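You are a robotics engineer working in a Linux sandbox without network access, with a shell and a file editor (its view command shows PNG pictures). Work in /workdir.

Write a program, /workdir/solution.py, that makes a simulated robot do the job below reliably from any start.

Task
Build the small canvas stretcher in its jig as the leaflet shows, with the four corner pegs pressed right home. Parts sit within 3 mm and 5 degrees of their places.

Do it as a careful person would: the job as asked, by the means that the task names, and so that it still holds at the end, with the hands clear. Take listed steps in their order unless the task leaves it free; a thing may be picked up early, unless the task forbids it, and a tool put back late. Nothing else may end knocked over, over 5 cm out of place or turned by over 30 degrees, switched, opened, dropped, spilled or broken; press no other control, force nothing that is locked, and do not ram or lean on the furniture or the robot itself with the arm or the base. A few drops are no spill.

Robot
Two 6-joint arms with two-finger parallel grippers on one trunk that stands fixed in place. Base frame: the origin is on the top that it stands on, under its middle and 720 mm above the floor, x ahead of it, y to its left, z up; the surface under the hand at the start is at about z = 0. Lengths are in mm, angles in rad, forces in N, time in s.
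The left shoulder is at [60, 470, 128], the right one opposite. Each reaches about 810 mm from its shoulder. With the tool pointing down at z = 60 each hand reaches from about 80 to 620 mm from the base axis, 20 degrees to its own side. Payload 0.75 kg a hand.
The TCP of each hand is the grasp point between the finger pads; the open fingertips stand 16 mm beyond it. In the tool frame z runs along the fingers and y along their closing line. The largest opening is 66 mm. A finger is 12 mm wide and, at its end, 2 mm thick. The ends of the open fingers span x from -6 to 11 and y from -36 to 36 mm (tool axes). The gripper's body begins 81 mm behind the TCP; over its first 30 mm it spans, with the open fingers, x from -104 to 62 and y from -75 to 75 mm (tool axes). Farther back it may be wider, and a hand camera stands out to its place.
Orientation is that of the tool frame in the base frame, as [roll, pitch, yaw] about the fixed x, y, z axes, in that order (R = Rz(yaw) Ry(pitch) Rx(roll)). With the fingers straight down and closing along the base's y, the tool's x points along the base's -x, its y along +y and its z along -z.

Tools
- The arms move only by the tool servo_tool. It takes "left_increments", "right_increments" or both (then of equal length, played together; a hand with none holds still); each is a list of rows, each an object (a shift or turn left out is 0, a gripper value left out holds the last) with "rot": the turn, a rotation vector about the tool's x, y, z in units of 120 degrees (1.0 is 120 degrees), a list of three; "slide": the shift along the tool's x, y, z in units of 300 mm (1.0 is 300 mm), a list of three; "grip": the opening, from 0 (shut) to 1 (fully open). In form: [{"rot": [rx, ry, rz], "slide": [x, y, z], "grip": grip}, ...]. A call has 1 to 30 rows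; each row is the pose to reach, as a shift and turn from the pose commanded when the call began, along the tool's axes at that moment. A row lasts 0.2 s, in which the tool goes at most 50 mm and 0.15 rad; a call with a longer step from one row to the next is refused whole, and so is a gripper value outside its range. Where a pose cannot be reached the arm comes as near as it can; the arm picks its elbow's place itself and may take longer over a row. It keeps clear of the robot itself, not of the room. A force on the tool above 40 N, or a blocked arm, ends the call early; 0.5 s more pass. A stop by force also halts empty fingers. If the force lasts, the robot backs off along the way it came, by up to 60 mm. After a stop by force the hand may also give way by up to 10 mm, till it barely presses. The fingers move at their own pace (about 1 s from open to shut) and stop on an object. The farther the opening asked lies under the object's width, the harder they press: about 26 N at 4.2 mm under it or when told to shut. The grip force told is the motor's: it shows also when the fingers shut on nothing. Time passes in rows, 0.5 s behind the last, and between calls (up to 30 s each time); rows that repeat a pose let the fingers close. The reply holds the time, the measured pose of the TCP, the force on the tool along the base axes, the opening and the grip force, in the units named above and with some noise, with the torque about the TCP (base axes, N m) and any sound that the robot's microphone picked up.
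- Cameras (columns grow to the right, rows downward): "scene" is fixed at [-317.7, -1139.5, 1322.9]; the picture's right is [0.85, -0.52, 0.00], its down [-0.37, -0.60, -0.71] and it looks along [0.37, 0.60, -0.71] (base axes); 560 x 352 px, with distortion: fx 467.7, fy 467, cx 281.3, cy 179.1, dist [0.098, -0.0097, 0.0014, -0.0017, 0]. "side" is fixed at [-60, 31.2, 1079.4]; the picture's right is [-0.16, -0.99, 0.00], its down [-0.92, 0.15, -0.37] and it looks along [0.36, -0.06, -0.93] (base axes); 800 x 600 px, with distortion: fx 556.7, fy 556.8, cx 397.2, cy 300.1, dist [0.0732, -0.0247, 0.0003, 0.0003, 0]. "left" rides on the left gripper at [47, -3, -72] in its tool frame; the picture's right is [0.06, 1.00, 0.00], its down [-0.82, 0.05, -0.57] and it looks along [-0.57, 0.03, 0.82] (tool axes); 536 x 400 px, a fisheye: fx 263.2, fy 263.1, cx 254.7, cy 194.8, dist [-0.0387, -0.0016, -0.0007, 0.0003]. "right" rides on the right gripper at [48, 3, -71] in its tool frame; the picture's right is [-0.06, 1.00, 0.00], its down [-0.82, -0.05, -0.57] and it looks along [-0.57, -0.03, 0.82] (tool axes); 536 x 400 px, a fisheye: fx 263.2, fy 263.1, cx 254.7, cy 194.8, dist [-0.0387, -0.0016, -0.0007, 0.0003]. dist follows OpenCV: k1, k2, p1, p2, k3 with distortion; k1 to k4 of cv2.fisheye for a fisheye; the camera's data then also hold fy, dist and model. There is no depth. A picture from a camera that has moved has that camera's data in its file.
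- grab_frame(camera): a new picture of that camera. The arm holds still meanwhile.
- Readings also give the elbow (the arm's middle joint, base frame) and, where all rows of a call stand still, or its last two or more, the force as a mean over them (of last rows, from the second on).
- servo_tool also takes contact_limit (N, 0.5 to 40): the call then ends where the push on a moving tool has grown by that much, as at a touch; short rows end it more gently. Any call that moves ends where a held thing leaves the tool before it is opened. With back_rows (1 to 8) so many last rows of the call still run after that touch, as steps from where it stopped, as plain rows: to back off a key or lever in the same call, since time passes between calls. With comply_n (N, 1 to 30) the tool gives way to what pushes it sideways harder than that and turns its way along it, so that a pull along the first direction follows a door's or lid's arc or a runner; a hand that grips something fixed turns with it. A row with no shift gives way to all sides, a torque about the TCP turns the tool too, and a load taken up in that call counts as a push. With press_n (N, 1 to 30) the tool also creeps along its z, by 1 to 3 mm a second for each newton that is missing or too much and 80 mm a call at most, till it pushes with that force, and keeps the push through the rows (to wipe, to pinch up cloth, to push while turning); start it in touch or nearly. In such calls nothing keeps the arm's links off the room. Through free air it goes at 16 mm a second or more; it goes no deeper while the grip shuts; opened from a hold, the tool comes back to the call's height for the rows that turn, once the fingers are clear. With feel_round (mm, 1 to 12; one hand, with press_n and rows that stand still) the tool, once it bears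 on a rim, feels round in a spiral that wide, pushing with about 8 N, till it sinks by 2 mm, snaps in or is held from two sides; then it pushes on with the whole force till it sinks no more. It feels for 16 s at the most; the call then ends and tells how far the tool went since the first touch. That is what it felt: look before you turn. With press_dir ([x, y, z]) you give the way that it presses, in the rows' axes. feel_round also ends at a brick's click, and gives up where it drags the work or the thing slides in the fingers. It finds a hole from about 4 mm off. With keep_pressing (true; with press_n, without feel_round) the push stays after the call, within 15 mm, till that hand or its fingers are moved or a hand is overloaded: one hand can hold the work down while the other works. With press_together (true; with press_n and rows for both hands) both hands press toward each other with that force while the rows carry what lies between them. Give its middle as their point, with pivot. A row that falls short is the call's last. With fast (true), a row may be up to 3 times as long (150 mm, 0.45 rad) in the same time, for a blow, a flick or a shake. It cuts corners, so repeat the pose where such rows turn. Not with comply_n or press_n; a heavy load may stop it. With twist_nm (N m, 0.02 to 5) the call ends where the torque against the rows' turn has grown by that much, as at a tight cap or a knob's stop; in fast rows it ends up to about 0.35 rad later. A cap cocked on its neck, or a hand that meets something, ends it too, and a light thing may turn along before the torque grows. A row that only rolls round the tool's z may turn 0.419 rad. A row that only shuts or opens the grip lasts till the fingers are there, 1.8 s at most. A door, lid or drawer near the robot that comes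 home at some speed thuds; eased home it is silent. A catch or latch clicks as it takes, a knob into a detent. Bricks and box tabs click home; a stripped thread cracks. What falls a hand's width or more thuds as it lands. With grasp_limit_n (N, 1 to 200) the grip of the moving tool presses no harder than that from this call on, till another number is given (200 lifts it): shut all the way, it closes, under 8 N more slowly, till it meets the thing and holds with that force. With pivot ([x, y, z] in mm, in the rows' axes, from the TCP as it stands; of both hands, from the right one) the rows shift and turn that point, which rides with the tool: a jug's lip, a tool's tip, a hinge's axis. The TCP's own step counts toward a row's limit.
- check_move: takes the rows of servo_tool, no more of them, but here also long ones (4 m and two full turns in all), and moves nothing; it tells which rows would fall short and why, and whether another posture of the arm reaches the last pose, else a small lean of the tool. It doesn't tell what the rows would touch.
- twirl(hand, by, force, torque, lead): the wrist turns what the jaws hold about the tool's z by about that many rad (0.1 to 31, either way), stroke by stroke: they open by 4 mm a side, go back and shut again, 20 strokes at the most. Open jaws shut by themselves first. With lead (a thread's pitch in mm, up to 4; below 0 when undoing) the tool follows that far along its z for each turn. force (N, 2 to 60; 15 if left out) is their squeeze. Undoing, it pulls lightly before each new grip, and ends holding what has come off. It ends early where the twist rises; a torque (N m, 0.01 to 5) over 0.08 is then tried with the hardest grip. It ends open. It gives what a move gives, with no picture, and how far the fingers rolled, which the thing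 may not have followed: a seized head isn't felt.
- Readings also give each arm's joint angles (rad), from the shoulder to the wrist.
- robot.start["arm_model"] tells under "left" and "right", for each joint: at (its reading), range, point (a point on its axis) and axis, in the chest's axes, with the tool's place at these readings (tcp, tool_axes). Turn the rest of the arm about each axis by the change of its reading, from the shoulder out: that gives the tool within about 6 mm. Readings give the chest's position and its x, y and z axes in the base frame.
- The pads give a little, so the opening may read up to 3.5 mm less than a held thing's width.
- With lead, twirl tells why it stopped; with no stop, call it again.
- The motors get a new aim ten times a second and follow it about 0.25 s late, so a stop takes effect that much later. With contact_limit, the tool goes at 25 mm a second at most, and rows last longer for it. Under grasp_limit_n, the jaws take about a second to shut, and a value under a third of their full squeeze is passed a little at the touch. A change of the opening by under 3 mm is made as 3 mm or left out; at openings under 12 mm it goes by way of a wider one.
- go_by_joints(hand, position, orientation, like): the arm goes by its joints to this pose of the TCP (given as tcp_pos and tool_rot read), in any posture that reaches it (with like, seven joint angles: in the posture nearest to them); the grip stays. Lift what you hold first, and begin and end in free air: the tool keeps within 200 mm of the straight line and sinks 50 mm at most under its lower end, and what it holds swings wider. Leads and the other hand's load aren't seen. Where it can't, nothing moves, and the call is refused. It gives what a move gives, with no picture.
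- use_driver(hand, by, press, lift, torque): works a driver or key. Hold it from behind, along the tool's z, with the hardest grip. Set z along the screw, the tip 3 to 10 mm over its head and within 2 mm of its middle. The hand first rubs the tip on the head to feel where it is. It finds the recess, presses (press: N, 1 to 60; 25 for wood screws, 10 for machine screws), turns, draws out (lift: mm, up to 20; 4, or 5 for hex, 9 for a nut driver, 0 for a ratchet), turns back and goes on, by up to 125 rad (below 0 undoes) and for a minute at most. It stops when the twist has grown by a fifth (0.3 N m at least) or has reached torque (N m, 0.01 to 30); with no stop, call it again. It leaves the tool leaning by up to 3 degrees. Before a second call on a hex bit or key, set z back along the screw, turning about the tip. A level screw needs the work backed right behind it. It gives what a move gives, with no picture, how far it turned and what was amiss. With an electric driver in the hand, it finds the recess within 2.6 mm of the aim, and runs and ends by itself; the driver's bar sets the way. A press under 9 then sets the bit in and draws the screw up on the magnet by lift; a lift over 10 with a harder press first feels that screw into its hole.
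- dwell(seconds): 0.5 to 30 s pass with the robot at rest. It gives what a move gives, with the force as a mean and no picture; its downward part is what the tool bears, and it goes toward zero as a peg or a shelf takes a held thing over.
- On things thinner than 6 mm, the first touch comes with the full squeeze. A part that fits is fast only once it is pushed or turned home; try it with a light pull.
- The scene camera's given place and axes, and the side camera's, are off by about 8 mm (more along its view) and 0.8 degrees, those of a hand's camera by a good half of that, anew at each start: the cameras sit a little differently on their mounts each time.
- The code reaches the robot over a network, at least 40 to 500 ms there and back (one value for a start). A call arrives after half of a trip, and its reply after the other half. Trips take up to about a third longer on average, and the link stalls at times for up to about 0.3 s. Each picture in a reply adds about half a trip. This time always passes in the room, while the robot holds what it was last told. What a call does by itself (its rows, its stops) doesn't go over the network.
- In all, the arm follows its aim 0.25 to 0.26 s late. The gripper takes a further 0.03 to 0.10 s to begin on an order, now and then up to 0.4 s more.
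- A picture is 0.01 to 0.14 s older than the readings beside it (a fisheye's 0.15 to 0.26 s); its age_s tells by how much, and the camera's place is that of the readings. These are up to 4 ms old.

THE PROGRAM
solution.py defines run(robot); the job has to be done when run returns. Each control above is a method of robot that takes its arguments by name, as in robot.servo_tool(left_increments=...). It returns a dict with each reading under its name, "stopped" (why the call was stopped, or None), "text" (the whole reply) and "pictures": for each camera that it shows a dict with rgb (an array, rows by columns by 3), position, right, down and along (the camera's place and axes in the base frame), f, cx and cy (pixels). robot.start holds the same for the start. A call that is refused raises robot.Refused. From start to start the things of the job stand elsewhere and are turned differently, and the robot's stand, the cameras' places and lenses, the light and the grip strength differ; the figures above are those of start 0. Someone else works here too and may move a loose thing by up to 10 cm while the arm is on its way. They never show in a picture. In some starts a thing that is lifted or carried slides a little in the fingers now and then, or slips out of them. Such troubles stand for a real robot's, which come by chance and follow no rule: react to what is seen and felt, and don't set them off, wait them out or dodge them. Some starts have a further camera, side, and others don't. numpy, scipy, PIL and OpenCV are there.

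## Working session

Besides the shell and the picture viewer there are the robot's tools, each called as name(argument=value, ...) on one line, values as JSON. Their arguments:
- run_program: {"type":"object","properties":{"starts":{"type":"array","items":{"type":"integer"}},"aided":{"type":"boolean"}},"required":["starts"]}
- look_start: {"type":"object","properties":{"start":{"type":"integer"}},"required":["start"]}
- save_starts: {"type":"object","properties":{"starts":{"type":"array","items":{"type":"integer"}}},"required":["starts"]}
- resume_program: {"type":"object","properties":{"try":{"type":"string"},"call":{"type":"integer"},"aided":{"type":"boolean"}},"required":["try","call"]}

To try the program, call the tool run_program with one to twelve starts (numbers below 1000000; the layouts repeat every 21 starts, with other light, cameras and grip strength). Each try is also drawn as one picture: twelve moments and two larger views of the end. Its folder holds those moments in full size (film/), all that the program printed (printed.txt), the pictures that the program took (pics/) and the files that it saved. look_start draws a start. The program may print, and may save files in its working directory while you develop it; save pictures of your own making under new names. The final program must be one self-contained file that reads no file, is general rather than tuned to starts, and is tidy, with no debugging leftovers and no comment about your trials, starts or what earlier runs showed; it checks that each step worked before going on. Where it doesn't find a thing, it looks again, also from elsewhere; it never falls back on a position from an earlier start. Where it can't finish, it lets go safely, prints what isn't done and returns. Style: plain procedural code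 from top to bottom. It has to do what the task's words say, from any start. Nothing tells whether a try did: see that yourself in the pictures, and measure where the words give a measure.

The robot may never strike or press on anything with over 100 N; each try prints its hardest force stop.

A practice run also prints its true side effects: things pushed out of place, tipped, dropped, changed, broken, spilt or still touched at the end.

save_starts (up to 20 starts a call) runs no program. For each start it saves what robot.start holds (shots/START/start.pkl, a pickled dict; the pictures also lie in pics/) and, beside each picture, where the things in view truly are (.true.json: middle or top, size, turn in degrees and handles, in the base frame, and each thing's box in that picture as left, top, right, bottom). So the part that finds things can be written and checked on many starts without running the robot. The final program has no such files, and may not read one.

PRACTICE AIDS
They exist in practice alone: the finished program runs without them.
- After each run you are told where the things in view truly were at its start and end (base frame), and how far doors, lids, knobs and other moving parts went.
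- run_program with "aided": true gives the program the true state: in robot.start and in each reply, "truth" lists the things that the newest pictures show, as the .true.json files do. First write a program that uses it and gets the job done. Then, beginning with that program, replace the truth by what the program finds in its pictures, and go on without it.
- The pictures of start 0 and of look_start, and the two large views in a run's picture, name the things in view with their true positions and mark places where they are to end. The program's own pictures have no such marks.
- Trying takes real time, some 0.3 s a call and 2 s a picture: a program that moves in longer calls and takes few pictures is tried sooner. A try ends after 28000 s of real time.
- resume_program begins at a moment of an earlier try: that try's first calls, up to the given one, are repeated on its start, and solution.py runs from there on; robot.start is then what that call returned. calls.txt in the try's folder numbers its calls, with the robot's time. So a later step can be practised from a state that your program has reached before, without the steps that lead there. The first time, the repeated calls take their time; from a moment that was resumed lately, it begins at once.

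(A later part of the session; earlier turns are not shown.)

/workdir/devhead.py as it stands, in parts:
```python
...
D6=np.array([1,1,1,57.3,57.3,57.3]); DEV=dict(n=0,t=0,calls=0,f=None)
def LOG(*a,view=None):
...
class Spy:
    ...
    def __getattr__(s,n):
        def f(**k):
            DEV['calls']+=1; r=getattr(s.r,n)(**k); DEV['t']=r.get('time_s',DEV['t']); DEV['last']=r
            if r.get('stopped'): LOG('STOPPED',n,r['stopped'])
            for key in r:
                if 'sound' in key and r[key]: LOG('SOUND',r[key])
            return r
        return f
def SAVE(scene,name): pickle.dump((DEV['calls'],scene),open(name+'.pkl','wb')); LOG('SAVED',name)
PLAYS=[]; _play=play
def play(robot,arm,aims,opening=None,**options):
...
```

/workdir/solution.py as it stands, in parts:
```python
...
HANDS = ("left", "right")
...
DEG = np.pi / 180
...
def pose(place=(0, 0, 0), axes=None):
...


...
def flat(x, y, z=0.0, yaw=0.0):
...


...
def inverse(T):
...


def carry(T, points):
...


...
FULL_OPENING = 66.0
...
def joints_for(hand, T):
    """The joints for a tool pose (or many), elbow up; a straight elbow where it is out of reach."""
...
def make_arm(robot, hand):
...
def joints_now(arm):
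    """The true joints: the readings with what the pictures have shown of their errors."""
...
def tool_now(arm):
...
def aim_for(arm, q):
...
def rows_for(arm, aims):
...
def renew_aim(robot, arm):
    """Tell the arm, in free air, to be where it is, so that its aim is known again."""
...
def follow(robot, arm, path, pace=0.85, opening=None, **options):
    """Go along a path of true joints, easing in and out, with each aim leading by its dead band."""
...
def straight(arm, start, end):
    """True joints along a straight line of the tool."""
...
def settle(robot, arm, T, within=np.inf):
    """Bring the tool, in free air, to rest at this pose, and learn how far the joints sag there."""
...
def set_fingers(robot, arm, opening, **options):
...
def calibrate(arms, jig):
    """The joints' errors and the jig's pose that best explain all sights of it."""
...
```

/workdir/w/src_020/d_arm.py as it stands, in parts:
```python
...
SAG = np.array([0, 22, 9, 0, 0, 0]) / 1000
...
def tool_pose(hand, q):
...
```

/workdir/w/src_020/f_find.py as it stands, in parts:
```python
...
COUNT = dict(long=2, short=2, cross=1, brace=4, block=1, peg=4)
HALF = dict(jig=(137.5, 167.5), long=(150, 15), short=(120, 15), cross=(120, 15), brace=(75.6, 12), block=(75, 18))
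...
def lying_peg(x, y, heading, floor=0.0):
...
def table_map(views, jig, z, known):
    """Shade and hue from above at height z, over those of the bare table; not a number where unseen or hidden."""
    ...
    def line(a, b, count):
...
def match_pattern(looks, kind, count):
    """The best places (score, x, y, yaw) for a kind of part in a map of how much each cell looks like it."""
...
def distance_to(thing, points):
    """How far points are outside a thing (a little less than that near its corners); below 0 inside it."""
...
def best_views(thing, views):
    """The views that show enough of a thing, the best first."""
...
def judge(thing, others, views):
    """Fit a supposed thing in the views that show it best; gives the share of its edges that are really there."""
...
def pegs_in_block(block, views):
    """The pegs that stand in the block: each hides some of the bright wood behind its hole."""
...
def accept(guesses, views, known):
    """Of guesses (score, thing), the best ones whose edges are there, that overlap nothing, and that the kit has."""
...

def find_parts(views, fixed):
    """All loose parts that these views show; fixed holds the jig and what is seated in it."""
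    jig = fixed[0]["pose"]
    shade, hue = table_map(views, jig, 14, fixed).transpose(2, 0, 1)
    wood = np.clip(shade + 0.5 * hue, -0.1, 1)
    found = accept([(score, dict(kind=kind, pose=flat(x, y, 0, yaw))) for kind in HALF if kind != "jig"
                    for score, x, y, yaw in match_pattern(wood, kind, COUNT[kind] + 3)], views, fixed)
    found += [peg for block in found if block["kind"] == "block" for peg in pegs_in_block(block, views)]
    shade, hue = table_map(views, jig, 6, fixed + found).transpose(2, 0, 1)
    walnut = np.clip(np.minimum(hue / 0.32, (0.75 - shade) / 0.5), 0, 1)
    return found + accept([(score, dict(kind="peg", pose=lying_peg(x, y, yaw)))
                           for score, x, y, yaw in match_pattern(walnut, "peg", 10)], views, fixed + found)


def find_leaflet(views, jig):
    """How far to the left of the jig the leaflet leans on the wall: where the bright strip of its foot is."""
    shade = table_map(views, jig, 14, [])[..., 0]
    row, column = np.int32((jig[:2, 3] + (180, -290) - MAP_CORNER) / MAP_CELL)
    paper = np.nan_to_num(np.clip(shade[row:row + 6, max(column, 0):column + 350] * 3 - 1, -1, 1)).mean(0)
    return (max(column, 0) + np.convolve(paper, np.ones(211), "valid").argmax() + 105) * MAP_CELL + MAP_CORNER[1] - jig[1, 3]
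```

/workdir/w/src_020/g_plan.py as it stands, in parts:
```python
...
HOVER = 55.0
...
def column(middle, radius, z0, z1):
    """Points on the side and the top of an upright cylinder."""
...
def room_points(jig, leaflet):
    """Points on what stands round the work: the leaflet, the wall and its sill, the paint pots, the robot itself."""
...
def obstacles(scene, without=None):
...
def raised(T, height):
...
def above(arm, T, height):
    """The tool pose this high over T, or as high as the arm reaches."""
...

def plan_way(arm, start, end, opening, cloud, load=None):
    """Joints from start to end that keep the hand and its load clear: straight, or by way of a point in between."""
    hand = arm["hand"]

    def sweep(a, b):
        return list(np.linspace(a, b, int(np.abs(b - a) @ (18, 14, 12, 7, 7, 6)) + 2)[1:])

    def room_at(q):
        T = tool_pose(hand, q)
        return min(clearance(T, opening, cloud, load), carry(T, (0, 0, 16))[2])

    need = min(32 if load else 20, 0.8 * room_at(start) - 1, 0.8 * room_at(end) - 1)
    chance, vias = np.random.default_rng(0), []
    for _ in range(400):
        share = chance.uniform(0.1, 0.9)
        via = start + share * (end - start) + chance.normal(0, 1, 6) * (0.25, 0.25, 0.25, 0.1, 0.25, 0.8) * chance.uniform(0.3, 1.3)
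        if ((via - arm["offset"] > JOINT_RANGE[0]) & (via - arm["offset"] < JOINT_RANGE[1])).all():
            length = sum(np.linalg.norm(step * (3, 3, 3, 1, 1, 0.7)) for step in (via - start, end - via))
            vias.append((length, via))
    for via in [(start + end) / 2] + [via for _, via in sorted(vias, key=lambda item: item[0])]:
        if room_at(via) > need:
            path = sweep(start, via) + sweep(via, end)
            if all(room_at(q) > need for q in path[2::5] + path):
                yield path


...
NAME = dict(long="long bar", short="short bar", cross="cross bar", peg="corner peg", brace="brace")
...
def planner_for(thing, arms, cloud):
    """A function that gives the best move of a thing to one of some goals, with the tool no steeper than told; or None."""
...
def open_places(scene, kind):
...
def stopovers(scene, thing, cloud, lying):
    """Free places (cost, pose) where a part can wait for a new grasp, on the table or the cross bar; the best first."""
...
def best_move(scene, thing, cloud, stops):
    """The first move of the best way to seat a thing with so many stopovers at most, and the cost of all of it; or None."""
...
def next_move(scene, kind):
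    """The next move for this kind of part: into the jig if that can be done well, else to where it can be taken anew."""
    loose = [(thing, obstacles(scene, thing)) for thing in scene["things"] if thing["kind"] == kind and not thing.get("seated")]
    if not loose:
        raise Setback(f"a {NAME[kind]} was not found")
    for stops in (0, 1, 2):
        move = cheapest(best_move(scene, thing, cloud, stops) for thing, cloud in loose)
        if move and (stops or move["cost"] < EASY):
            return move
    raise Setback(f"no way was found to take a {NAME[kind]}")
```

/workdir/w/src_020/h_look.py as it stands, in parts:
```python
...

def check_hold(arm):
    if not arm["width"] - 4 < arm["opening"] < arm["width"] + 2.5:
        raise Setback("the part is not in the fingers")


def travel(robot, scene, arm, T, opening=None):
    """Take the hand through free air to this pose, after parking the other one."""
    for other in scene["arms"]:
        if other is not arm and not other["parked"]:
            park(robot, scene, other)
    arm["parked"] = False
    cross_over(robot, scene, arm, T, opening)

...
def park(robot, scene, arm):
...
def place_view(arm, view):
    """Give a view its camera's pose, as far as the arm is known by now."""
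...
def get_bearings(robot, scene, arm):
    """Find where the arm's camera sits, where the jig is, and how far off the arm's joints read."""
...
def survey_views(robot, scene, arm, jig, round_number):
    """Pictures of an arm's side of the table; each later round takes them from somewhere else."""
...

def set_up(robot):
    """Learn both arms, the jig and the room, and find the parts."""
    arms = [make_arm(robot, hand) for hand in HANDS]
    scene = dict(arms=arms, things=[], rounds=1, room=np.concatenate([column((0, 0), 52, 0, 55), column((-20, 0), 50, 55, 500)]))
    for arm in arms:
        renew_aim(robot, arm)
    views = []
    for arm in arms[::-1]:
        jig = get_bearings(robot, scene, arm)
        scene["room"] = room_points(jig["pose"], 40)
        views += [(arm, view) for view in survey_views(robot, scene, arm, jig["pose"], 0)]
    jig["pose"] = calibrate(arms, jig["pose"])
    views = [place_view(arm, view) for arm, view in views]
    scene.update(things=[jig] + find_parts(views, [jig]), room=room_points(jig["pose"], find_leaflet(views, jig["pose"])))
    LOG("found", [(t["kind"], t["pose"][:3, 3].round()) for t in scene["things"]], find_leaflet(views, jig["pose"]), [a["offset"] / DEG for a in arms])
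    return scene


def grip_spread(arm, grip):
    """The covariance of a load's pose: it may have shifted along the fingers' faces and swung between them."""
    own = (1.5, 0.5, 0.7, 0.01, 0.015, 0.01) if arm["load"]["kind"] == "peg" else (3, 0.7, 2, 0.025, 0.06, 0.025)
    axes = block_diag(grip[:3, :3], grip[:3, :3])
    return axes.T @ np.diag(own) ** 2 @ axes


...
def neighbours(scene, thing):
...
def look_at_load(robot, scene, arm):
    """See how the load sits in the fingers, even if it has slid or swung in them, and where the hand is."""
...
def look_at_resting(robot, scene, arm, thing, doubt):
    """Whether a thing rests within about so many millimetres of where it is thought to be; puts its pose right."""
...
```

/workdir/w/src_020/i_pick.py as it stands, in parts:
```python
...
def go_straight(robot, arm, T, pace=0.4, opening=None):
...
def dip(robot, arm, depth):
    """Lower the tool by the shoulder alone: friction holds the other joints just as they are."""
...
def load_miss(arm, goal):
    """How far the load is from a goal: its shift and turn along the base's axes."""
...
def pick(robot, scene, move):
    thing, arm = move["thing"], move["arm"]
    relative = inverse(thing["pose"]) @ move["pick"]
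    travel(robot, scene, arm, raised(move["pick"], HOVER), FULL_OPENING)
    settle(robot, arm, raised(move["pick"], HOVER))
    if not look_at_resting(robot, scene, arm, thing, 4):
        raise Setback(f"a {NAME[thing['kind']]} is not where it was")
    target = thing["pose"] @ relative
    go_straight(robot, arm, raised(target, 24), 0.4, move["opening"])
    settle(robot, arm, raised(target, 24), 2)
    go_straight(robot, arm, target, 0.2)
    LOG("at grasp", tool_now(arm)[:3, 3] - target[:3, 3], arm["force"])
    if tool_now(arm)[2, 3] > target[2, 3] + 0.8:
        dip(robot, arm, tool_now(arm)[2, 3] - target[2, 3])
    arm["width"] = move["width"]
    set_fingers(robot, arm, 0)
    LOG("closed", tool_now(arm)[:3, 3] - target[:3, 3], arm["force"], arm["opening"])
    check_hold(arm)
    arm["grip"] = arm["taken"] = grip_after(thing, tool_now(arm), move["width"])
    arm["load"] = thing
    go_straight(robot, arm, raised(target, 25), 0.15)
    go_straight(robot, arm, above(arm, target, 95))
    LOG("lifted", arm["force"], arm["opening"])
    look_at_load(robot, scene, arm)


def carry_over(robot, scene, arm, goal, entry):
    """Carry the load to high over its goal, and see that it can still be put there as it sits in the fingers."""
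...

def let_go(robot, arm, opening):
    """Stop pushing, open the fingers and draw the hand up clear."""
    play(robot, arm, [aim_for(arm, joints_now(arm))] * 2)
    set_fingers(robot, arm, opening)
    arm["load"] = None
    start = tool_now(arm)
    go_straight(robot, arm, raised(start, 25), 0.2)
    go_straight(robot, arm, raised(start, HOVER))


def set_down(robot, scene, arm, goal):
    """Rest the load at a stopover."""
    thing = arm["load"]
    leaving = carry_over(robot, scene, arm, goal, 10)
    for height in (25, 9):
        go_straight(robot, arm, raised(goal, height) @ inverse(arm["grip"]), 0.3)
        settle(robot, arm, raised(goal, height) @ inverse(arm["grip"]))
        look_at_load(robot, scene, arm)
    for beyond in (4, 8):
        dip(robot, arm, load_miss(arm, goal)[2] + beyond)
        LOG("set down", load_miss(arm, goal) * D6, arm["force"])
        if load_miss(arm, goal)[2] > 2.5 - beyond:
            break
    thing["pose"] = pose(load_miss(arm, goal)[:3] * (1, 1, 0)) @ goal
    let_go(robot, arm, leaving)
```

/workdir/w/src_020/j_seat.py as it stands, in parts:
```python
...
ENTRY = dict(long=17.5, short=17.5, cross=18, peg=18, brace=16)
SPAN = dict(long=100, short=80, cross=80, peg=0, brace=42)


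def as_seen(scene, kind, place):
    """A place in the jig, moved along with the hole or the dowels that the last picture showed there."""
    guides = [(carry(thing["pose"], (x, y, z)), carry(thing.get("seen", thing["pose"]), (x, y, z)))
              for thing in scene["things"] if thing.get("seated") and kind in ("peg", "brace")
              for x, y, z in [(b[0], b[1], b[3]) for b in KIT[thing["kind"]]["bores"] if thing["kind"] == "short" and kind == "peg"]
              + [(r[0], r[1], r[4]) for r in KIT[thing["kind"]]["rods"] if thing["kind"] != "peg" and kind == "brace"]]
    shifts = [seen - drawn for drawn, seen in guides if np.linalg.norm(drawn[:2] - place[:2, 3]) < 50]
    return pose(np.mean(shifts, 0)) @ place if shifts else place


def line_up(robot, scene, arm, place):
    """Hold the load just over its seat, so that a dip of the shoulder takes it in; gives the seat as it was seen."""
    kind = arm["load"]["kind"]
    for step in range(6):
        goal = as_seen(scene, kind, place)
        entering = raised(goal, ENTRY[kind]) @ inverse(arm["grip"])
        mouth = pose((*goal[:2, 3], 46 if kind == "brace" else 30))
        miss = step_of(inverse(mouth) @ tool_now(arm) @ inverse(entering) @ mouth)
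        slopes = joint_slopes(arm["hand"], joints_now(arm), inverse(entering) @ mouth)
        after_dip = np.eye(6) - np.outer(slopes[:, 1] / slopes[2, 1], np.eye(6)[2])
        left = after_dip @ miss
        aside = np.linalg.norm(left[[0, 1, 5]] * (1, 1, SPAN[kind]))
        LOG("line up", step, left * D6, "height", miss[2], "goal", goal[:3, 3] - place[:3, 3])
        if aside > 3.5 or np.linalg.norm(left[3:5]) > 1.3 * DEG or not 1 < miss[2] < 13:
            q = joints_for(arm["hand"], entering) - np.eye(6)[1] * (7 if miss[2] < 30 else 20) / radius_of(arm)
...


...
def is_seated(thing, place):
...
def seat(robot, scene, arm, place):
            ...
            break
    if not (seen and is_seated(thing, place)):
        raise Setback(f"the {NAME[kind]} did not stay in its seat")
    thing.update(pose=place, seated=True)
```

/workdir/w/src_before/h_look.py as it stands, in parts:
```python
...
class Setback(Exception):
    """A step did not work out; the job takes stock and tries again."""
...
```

View /workdir/w/m.png

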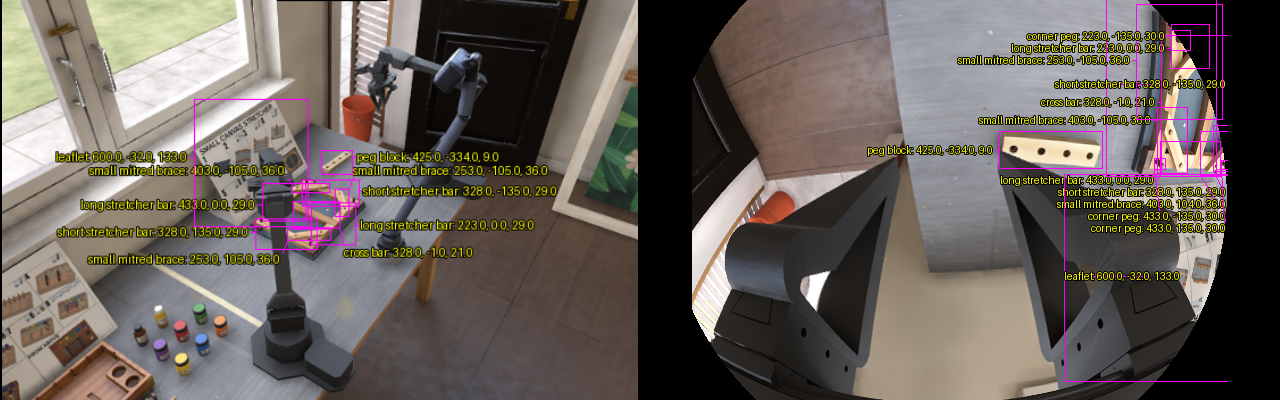

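```bash
cd /workdir && grep -h -i "short" runs/0{0,1}*/printed.txt runs/0{0,1}*/log.txt 2>/dev/null | grep -i "fall" | cut -c1-420 | sort | uniq | head -8; python3 - <<'E'
import re,glob,numpy as np
np.set_printoptions(linewidth=200,suppress=True,precision=2)
R=[]
for f in glob.glob('/workdir/runs/0[12]*_start4/log.txt'):
    for l in open(f):
        if ' SAG ' in l:
            v=[float(x) for x in re.findall(r'-?\d+\.\d*',l.split('SAG')[1])]
            if v[-1]<15: R.append([('left' in l)]+v)
R=np.array(R); print(R.shape)
exec(open('/workdir/src/a_geom.py').read()); exec(open('/workdir/src/d_arm.py').read())
for side in (0,1):
  r=R[R[:,0]==side]; q=r[:,1:7]; s=r[:,7:13]
  a=np.sin(q[:,1]+0.196); b=np.sin(q[:,1]+q[:,2]); hand=np.array([tool_pose('left',x)[:3,2]@(np.cos(x[0]),np.sin(x[0]),0) for x in q])
  X=np.c_[a*0+1,a,b,hand]
  for j in range(6):
    c=np.linalg.lstsq(X,s[:,j],rcond=None)[0]; print(side,j,len(r),'mean %.1f sd %.1f'%(s[:,j].mean(),s[:,j].std()),c,'res %.1f'%(s[:,j]-X@c).std())
E
```

```text
right [100, 0, 18] {'stopped': None, 'text': "right hand would fall short: row 2 (row 2: the arm would meet the robot's body; short by 17.0 mm and 0.0 rad; no clear posture reaches the last pose from here; it does with the tool turned by [-0.192, 0.192, 0.0] rad about the base axes)", 'right hand would fall short': "row 2 (row 2: the arm would meet the robot's body; short by 17.0 mm and 0.0 rad; no clear posture reac
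right [12, -300, 18] {'stopped': None, 'text': "right hand would fall short: row 2 (row 2: the arm would meet the robot's body; short by 20.0 mm and 0.0 rad; no clear posture reaches the last pose from here; it does with the tool turned by [-0.244, 0.105, 0.0] rad about the base axes)", 'right hand would fall short': "row 2 (row 2: the arm would meet the robot's body; short by 20.0 mm and 0.0 rad; no clear posture re
right [12, -300, 18] {'stopped': None, 'text': "right hand would fall short: row 2 (row 2: the arm would meet the robot's body; short by 25.0 mm and 0.0 rad; no clear posture reaches the last pose from here; it does with the tool turned by [0.105, -0.244, 0.0] rad about the base axes)", 'right hand would fall short': "row 2 (row 2: the arm would meet the robot's body; short by 25.0 mm and 0.0 rad; no clear posture re
right [12, -331, 18] {'stopped': None, 'text': "right hand would fall short: row 2 (row 2: the arm would meet the robot's body; short by 74.0 mm and 0.0 rad; no clear posture reaches the last pose from here; it does with the tool turned by [-0.489, -0.192, 0.0] rad about the base axes)", 'right hand would fall short': "row 2 (row 2: the arm would meet the robot's body; short by 74.0 mm and 0.0 rad; no clear posture r
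right [12, -331, 18] {'stopped': None, 'text': "right hand would fall short: row 2 (row 2: the arm would meet the robot's body; short by 86.0 mm and 0.0 rad; no clear posture reaches the last pose from here)", 'right hand would fall short': "row 2 (row 2: the arm would meet the robot's body; short by 86.0 mm and 0.0 rad; no clear posture reaches the last pose from here)", 'pictures': {}}
right [641, -279, 18] {'stopped': None, 'text': 'right hand would fall short: row 1, 2 (row 1: the arm is stretched; short by 64.0 mm and 0.0 rad; no clear posture reaches the last pose from here; it does with the tool turned by [0.367, -0.367, 0.0] rad about the base axes)', 'right hand would fall short': 'row 1, 2 (row 1: the arm is stretched; short by 64.0 mm and 0.0 rad; no clear posture reaches the last pose fro
right [700, -279, 18] {'stopped': None, 'text': 'right hand would fall short: row 1, 2 (row 1: the arm is stretched; short by 128.0 mm and 0.0 rad; no clear posture reaches the last pose from here)', 'right hand would fall short': 'row 1, 2 (row 1: the arm is stretched; short by 128.0 mm and 0.0 rad; no clear posture reaches the last pose from here)', 'pictures': {}}
right [86, -40, 18] {'stopped': None, 'text': "right hand would fall short: row 2 (row 2: the arm would meet the robot's body; short by 32.0 mm and 0.0 rad; no clear posture reaches the last pose from here; it does with the tool turned by [0.0, 0.524, 0.0] rad about the base axes)", 'right hand would fall short': "row 2 (row 2: the arm would meet the robot's body; short by 32.0 mm and 0.0 rad; no clear posture reache
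(89, 14)
0 0 68 mean 0.4 sd 1.5 [ 3.39  0.46 -3.53  1.19] res 1.4
0 1 68 mean 17.9 sd 4.7 [-15.08  10.69  29.41   2.07] res 2.1
0 2 68 mean 10.7 sd 3.8 [4.92 3.95 3.85 2.82] res 3.5
0 3 68 mean -0.1 sd 2.1 [-5.16 -0.73  5.83  0.12] res 2.0
0 4 68 mean 1.0 sd 2.8 [-1.96 -3.3   4.86  4.79] res 2.6
0 5 68 mean 1.2 sd 2.1 [-3.44 -2.56  6.34  3.28] res 2.0
1 0 21 mean 0.4 sd 1.6 [-19.76  -4.42  24.39 -21.14] res 1.4
1 1 21 mean 15.5 sd 4.3 [  0.26  11.82  13.61 -42.17] res 2.0
1 2 21 mean 10.2 sd 2.4 [-16.32  -4.78  31.24   8.34] res 2.1
1 3 21 mean 1.5 sd 1.7 [ 0.73 -0.59  0.91 13.03] res 1.7
1 4 21 mean -1.6 sd 3.0 [  9.27   1.91 -13.57  58.62] res 2.8
1 5 21 mean 1.0 sd 2.7 [-0.19  0.35  1.31 -8.12] res 2.7
```

```bash
cd /workdir && python3 - <<'E'
p='src/j_seat.py'; s=open(p).read()
a=s.index('def as_seen'); b=s.index('def line_up')
s=s[:a]+'''def as_seen(scene, kind, place):
    """A peg's or a brace's place, moved along with the bars under it as the last picture showed them."""
    spot = place[:3, 3]
    shifts = [carry(bar["seen"] @ inverse(bar["pose"]), spot) - spot for bar in scene["things"]
              if bar["kind"] in BEARERS.get(kind, ()) and distance_to(bar, spot) < 20]
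    return pose(np.mean(shifts, 0)) @ place if shifts else place


'''+s[b:]
s=s.replace('''SPAN = dict(long=100, short=80, cross=80, peg=0, brace=42)
''','''SPAN = dict(long=100, short=80, cross=80, peg=0, brace=42)
BEARERS = dict(peg=("short",), brace=("long", "short"))
''')
s=s.replace("thing.update(pose=place, seated=True)","thing.update(pose=place, seen=place, seated=True)")
s=s.replace('''    if not (seen and is_seated(thing, place)):
        raise''','''    if not seen:
        forget(scene, thing)
    if not (seen and is_seated(thing, place)):
        raise''')
open(p,'w').write(s)

p='src/h_look.py'; s=open(p).read()
s=s.replace('''def check_hold(arm):
    if not arm["width"] - 4 < arm["opening"] < arm["width"] + 2.5:
        raise Setback("the part is not in the fingers")


def travel(robot, scene, arm, T, opening=None):
    """Take the hand through free air to this pose, after parking the other one."""
    for other in scene["arms"]:
        if other is not arm and not other["parked"]:
            park(robot, scene, other)
    arm["parked"] = False
''','''def is_holding(arm):
    return arm["width"] - 4 < arm["opening"] < arm["width"] + 2.5


def check_hold(arm):
    if not is_holding(arm):
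        raise Setback("the part is not in the fingers")


def forget(scene, thing):
    """Strike a thing off the list of what is known; it will be looked for."""
    scene["things"] = [other for other in scene["things"] if other is not thing]
    scene["lost"].append(thing)


def make_room(robot, scene, arm):
    for other in scene["arms"]:
        if other is not arm and not other["parked"]:
            park(robot, scene, other)


def travel(robot, scene, arm, T, opening=None):
    """Take the hand through free air to this pose, after parking the other one."""
    make_room(robot, scene, arm)
    arm["parked"] = False
''')
a=s.index('def set_up'); b=s.index('def grip_spread')
s=s[:a]+'''def set_up(robot, scene):
    """Learn both arms, the jig and the room, and find the parts."""
    arms, views = scene["arms"], []
    for arm in arms[::-1]:
        jig = get_bearings(robot, scene, arm)
        scene["room"] = room_points(jig["pose"], 40)
        views += [(arm, view) for view in survey_views(robot, scene, arm, jig["pose"], 0)]
    jig["pose"] = calibrate(arms, jig["pose"])
    views = [place_view(arm, view) for arm, view in views]
    scene.update(things=[jig] + find_parts(views, [jig], []), room=room_points(jig["pose"], find_leaflet(views, jig["pose"])))
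    LOG("found", [(t["kind"], t["pose"][:3, 3].round()) for t in scene["things"]], find_leaflet(views, jig["pose"]), [a["offset"] / DEG for a in arms])


def take_stock(robot, scene):
    """Look over the table anew: forget what is no longer in its place, and find what is missing."""
    views = [view for arm in scene["arms"] for view in survey_views(robot, scene, arm, scene["things"][0]["pose"], scene["rounds"])]
    for thing in scene["things"]:
        if (not thing.get("seated") and thing["kind"] != "peg" and best_views(thing, views)
                and judge(thing, neighbours(scene, thing), views) < 0.55):
            forget(scene, thing)
    for peg in scene["things"]:
        if peg["kind"] == "peg" and any(block["kind"] == "block" and distance_to(block, peg["pose"][:3, 3]) < 8 for block in scene["lost"]):
            forget(scene, peg)
    found = find_parts(views, scene["things"], scene["lost"])
    LOG("stock", [(t["kind"], t["pose"][:3, 3].round()) for t in scene["lost"]], "->", [(t["kind"], t["pose"][:3, 3].round()) for t in found])
    scene["things"] += found
    scene["lost"] = [thing for thing in scene["lost"] if thing["kind"] != "block"]
    scene["rounds"] = scene["rounds"] + 1 if missing(scene) else 0


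def missing(scene):
    return [kind for kind in COUNT if sum(thing["kind"] == kind for thing in scene["things"]) < COUNT[kind]]


'''+s[b:]
open(p,'w').write(s)

p='src/f_find.py'; s=open(p).read()
a=s.index('def find_parts'); b=s.index('def find_leaflet')
s=s[:a]+'''def find_parts(views, known, lost):
    """The parts that these views show besides the known ones; pegs last where one has been looked for in vain."""
    jig = known[0]["pose"]
    shade, hue = table_map(views, jig, 14, known).transpose(2, 0, 1)
    wood = np.clip(shade + 0.5 * hue, -0.1, 1)
    found = accept([(score, dict(kind=kind, pose=flat(x, y, 0, yaw))) for kind in HALF if kind != "jig"
                    for score, x, y, yaw in match_pattern(wood, kind, COUNT[kind] + 3)], views, known)
    found += [peg for block in found if block["kind"] == "block" for peg in pegs_in_block(block, views)]
    shade, hue = table_map(views, jig, 6, known + found).transpose(2, 0, 1)
    walnut = np.clip(np.minimum(hue / 0.32, (0.75 - shade) / 0.5), 0, 1)
    doubts = np.array([thing["pose"][:2, 3] for thing in lost if thing["kind"] == "peg"]).reshape(-1, 2)
    return found + accept([(score - 0.1 * (np.hypot(*(doubts - (x, y)).T) < 8).sum(), dict(kind="peg", pose=lying_peg(x, y, yaw)))
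                           for score, x, y, yaw in match_pattern(walnut, "peg", 10)], views, known + found)


'''+s[b:]
open(p,'w').write(s)

p='src/g_plan.py'; s=open(p).read()
s=s.replace('''def plan_way(''','''def robot_reaches(robot, arm, T):
    """Whether the robot's own check finds a clear posture for coming down to this pose."""
    path = [*np.linspace(joints_now(arm), joints_for(arm["hand"], raised(T, HOVER)), 12)[1:], joints_for(arm["hand"], T)]
    reply = robot.check_move(**{arm["hand"] + "_increments": rows_for(arm, aim_for(arm, np.array(path)))})
    LOG("CHECK", reply["text"][:200]) if "fall short" in reply["text"] else None
    return "no clear posture" not in reply["text"]


def plan_way(''')
s=s.replace('''    loose = [(thing, obstacles(scene, thing)) for thing in scene["things"] if thing["kind"] == kind and not thing.get("seated")]
''','''    loose = [arm["load"] for arm in scene["arms"] if arm["load"]]
    loose = loose or [thing for thing in scene["things"] if thing["kind"] == kind and not thing.get("seated")]
''')
s=s.replace("best_move(scene, thing, cloud, stops) for thing, cloud in loose)","best_move(scene, thing, obstacles(scene, thing), stops) for thing in loose)")
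open(p,'w').write(s)

p='src/i_pick.py'; s=open(p).read()
s=s.replace('''    if not look_at_resting(robot, scene, arm, thing, 4):
''','''    if not look_at_resting(robot, scene, arm, thing, 4):
        forget(scene, thing)
''')
s=s.replace('''    arm["width"] = move["width"]
    set_fingers(robot, arm, 0)
''','''    if tool_now(arm)[2, 3] > target[2, 3] + 4:
        raise Setback(f"the fingers do not get down round the {NAME[thing['kind']]}")
    arm.update(width=move["width"], mishaps=0)
    set_fingers(robot, arm, 0)
''')
a=s.index('def let_go')
s=s[:a]+'''def let_go(robot, arm, opening):
    """Stop pushing, open the fingers and draw the hand up clear."""
    play(robot, arm, [aim_for(arm, joints_now(arm))] * 2)
    set_fingers(robot, arm, opening)
    arm["load"] = None
    start = tool_now(arm)
    go_straight(robot, arm, raised(start, 25), 0.2)
    go_straight(robot, arm, raised(start, HOVER))
    set_fingers(robot, arm, FULL_OPENING)


def touch_down(robot, arm, goal):
    """Lower the load until what is under it holds the hand up."""
    for _ in range(8):
        height = load_miss(arm, goal)[2]
        depth = np.clip(height + 4, 4, 14)
        dip(robot, arm, depth)
        LOG("set down", load_miss(arm, goal) * D6, arm["force"])
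        if load_miss(arm, goal)[2] > height - depth + 2.5:
            break


def set_down(robot, scene, arm, goal):
    """Rest the load at a stopover."""
    thing = arm["load"]
    leaving = carry_over(robot, scene, arm, goal, 10)
    for height in (25, 9):
        go_straight(robot, arm, raised(goal, height) @ inverse(arm["grip"]), 0.3)
        settle(robot, arm, raised(goal, height) @ inverse(arm["grip"]))
        look_at_load(robot, scene, arm)
    touch_down(robot, arm, goal)
    thing["pose"] = pose(load_miss(arm, goal)[:3] * (1, 1, 0)) @ goal
    let_go(robot, arm, leaving)
    if not look_at_resting(robot, scene, arm, thing, 3):
        forget(scene, thing)
        raise Setback(f"the {NAME[thing['kind']]} did not stay where it was put")


def lay_aside(robot, scene, arm):
    """Put the load on a free spot of the table by feel alone."""
    thing = arm["load"]
    cloud = obstacles(scene, thing)
    plan = planner_for(thing, [arm], cloud)
    spots = [T for lying in (True, False) for _, T in stopovers(scene, thing, cloud, lying)]
    move = next(filter(None, (plan([T], 63 * DEG) for T in spots)), None)
    goal = move["goal"] if move else tool_now(arm) @ arm["grip"]
    if move:
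        travel(robot, scene, arm, above(arm, move["put"], 70))
        go_straight(robot, arm, raised(move["put"], 25), 0.2)
    touch_down(robot, arm, goal if move else raised(goal, -goal[2, 3]))
    thing["pose"] = tool_now(arm) @ arm["grip"]
    forget(scene, thing)
    let_go(robot, arm, arm["width"] + 12)
'''
open(p,'w').write(s)
p='src/j_seat.py'; s=open(p).read()
s=s.replace('''    let_go(robot, arm, leaving)
    set_fingers(robot, arm, FULL_OPENING)
''','''    let_go(robot, arm, leaving)
''')
open(p,'w').write(s)
E
cat > src/k_job.py <<'E'


# ---------------------------------------------------------------- the job

ORDER = ("long", "short", "cross", "peg", "brace")
PATIENCE = 30


def vetted_move(robot, scene, kind):
    """The best next move whose poses pass the robot's own check."""
    for _ in range(15):
        move = next_move(scene, kind)
        arm = move["arm"]
        make_room(robot, scene, arm)
        poses = [move["put"]] if arm["load"] else [move["pick"], move["put"]]
        barred = [(T, 20) for T in poses if not robot_reaches(robot, arm, T)]
        if not barred:
            return move
        arm["failed"] += barred
    raise Setback(f"no {NAME[kind]} is within reach")


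def make_move(robot, scene, kind):
    """Take a part and seat it, or put it at a stopover. A pose at which that goes wrong stays in disfavour."""
    move = vetted_move(robot, scene, kind)
    arm = move["arm"]
    LOG("MOVE", kind, arm["hand"], move["thing"]["pose"][:3, 3], move["goal"][:3, 3], move["seating"], LEAN(move["pick"]), LEAN(move["put"]), move["cost"])
    if not arm["load"]:
        arm["failed"].append((move["pick"], 1.5))
        pick(robot, scene, move)
        arm["failed"].pop()
    arm["failed"].append((move["put"], 1.5))
    if move["seating"]:
        seat(robot, scene, arm, move["goal"])
    else:
        set_down(robot, scene, arm, move["goal"])
    arm["failed"].pop()
    SAVE(scene)


def back_off(robot, scene, arm, keep):
    """After a setback, get a hand up into free air. It keeps its load if it may and if that has given little trouble."""
    if not (arm["load"] and is_holding(arm)):
        set_fingers(robot, arm, arm["opening"] + 8)
    start = tool_now(arm)
    if start[2, 3] < 130:
        follow(robot, arm, straight(arm, start, above(arm, start, 70)), 0.2)
    renew_aim(robot, arm)
    if arm["load"]:
        arm["load"]["pose"] = tool_now(arm) @ arm["grip"]
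        arm["mishaps"] += 1
        if not is_holding(arm):
            forget(scene, arm["load"])
            arm["load"] = None
        elif arm["mishaps"] > 3 or not keep:
            lay_aside(robot, scene, arm)


def build(robot, scene):
    """Go on with the job from wherever it stands."""
    if not scene["things"]:
        set_up(robot, scene)
    elif not any(arm["load"] for arm in scene["arms"]):
        take_stock(robot, scene)
    while missing(scene) and scene["rounds"] < 2 and not any(arm["load"] for arm in scene["arms"]):
        take_stock(robot, scene)
    SAVE(scene)
    for kind in ORDER:
        while open_places(scene, kind):
            make_move(robot, scene, kind)


def run(robot):
    arms = [make_arm(robot, hand) for hand in HANDS]
    trunk = np.concatenate([column((0, 0), 52, 0, 55), column((-20, 0), 50, 55, 500)])
    scene = dict(arms=arms, things=[], lost=[], rounds=0, room=trunk)
    for attempt in range(PATIENCE):
        try:
            for arm in arms:
                back_off(robot, scene, arm, True)
            build(robot, scene)
            break
        except (Setback, robot.Refused) as trouble:
            print(f"Setback: {trouble}")
            LOG("SETBACK", trouble)
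            SAVE(scene)
    for arm in arms:
        try:
            back_off(robot, scene, arm, False)
            park(robot, scene, arm)
        except (Setback, robot.Refused) as trouble:
            print(f"The {arm['hand']} hand could not be parked: {trouble}")
    undone = [f"{count} x {NAME[kind]}" for kind in ORDER
              if (count := COUNT[kind] - sum(thing["kind"] == kind and "seated" in thing for thing in scene["things"]))]
    print("Not done: " + ", ".join(undone) if undone else "The stretcher is built.")
    LOG("END", undone)
E
python3 - <<'E'
p='/workdir/devhead.py'; s=open(p).read()
s=s.replace("def SAVE(scene,name): pickle.dump((DEV['calls'],scene),open(name+'.pkl','wb')); LOG('SAVED',name)","def SAVE(scene): pickle.dump((DEV['calls'],scene),open('s%d.pkl'%DEV['calls'],'wb'))\nLEAN=lambda T:int(np.degrees(np.arccos(-T[2,2]*.99999)))")
s=s[:s.index('PLAYS=[]')]
s+='''_run=run
def run(robot):
    try: _run(Spy(robot))
    except Exception: LOG('CRASH',traceback.format_exc())
'''
s=s.replace("for key in r:\n                if 'sound' in key and r[key]: LOG('SOUND',r[key])","for line in r.get('text','').split('\\n'):\n                if 'sound' in line or 'heard' in line or 'microphone' in line: LOG('SOUND',line[:150])")
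open(p,'w').write(s)
E
./mk.sh; grep -c "" solution.py
```

```text
1759
```

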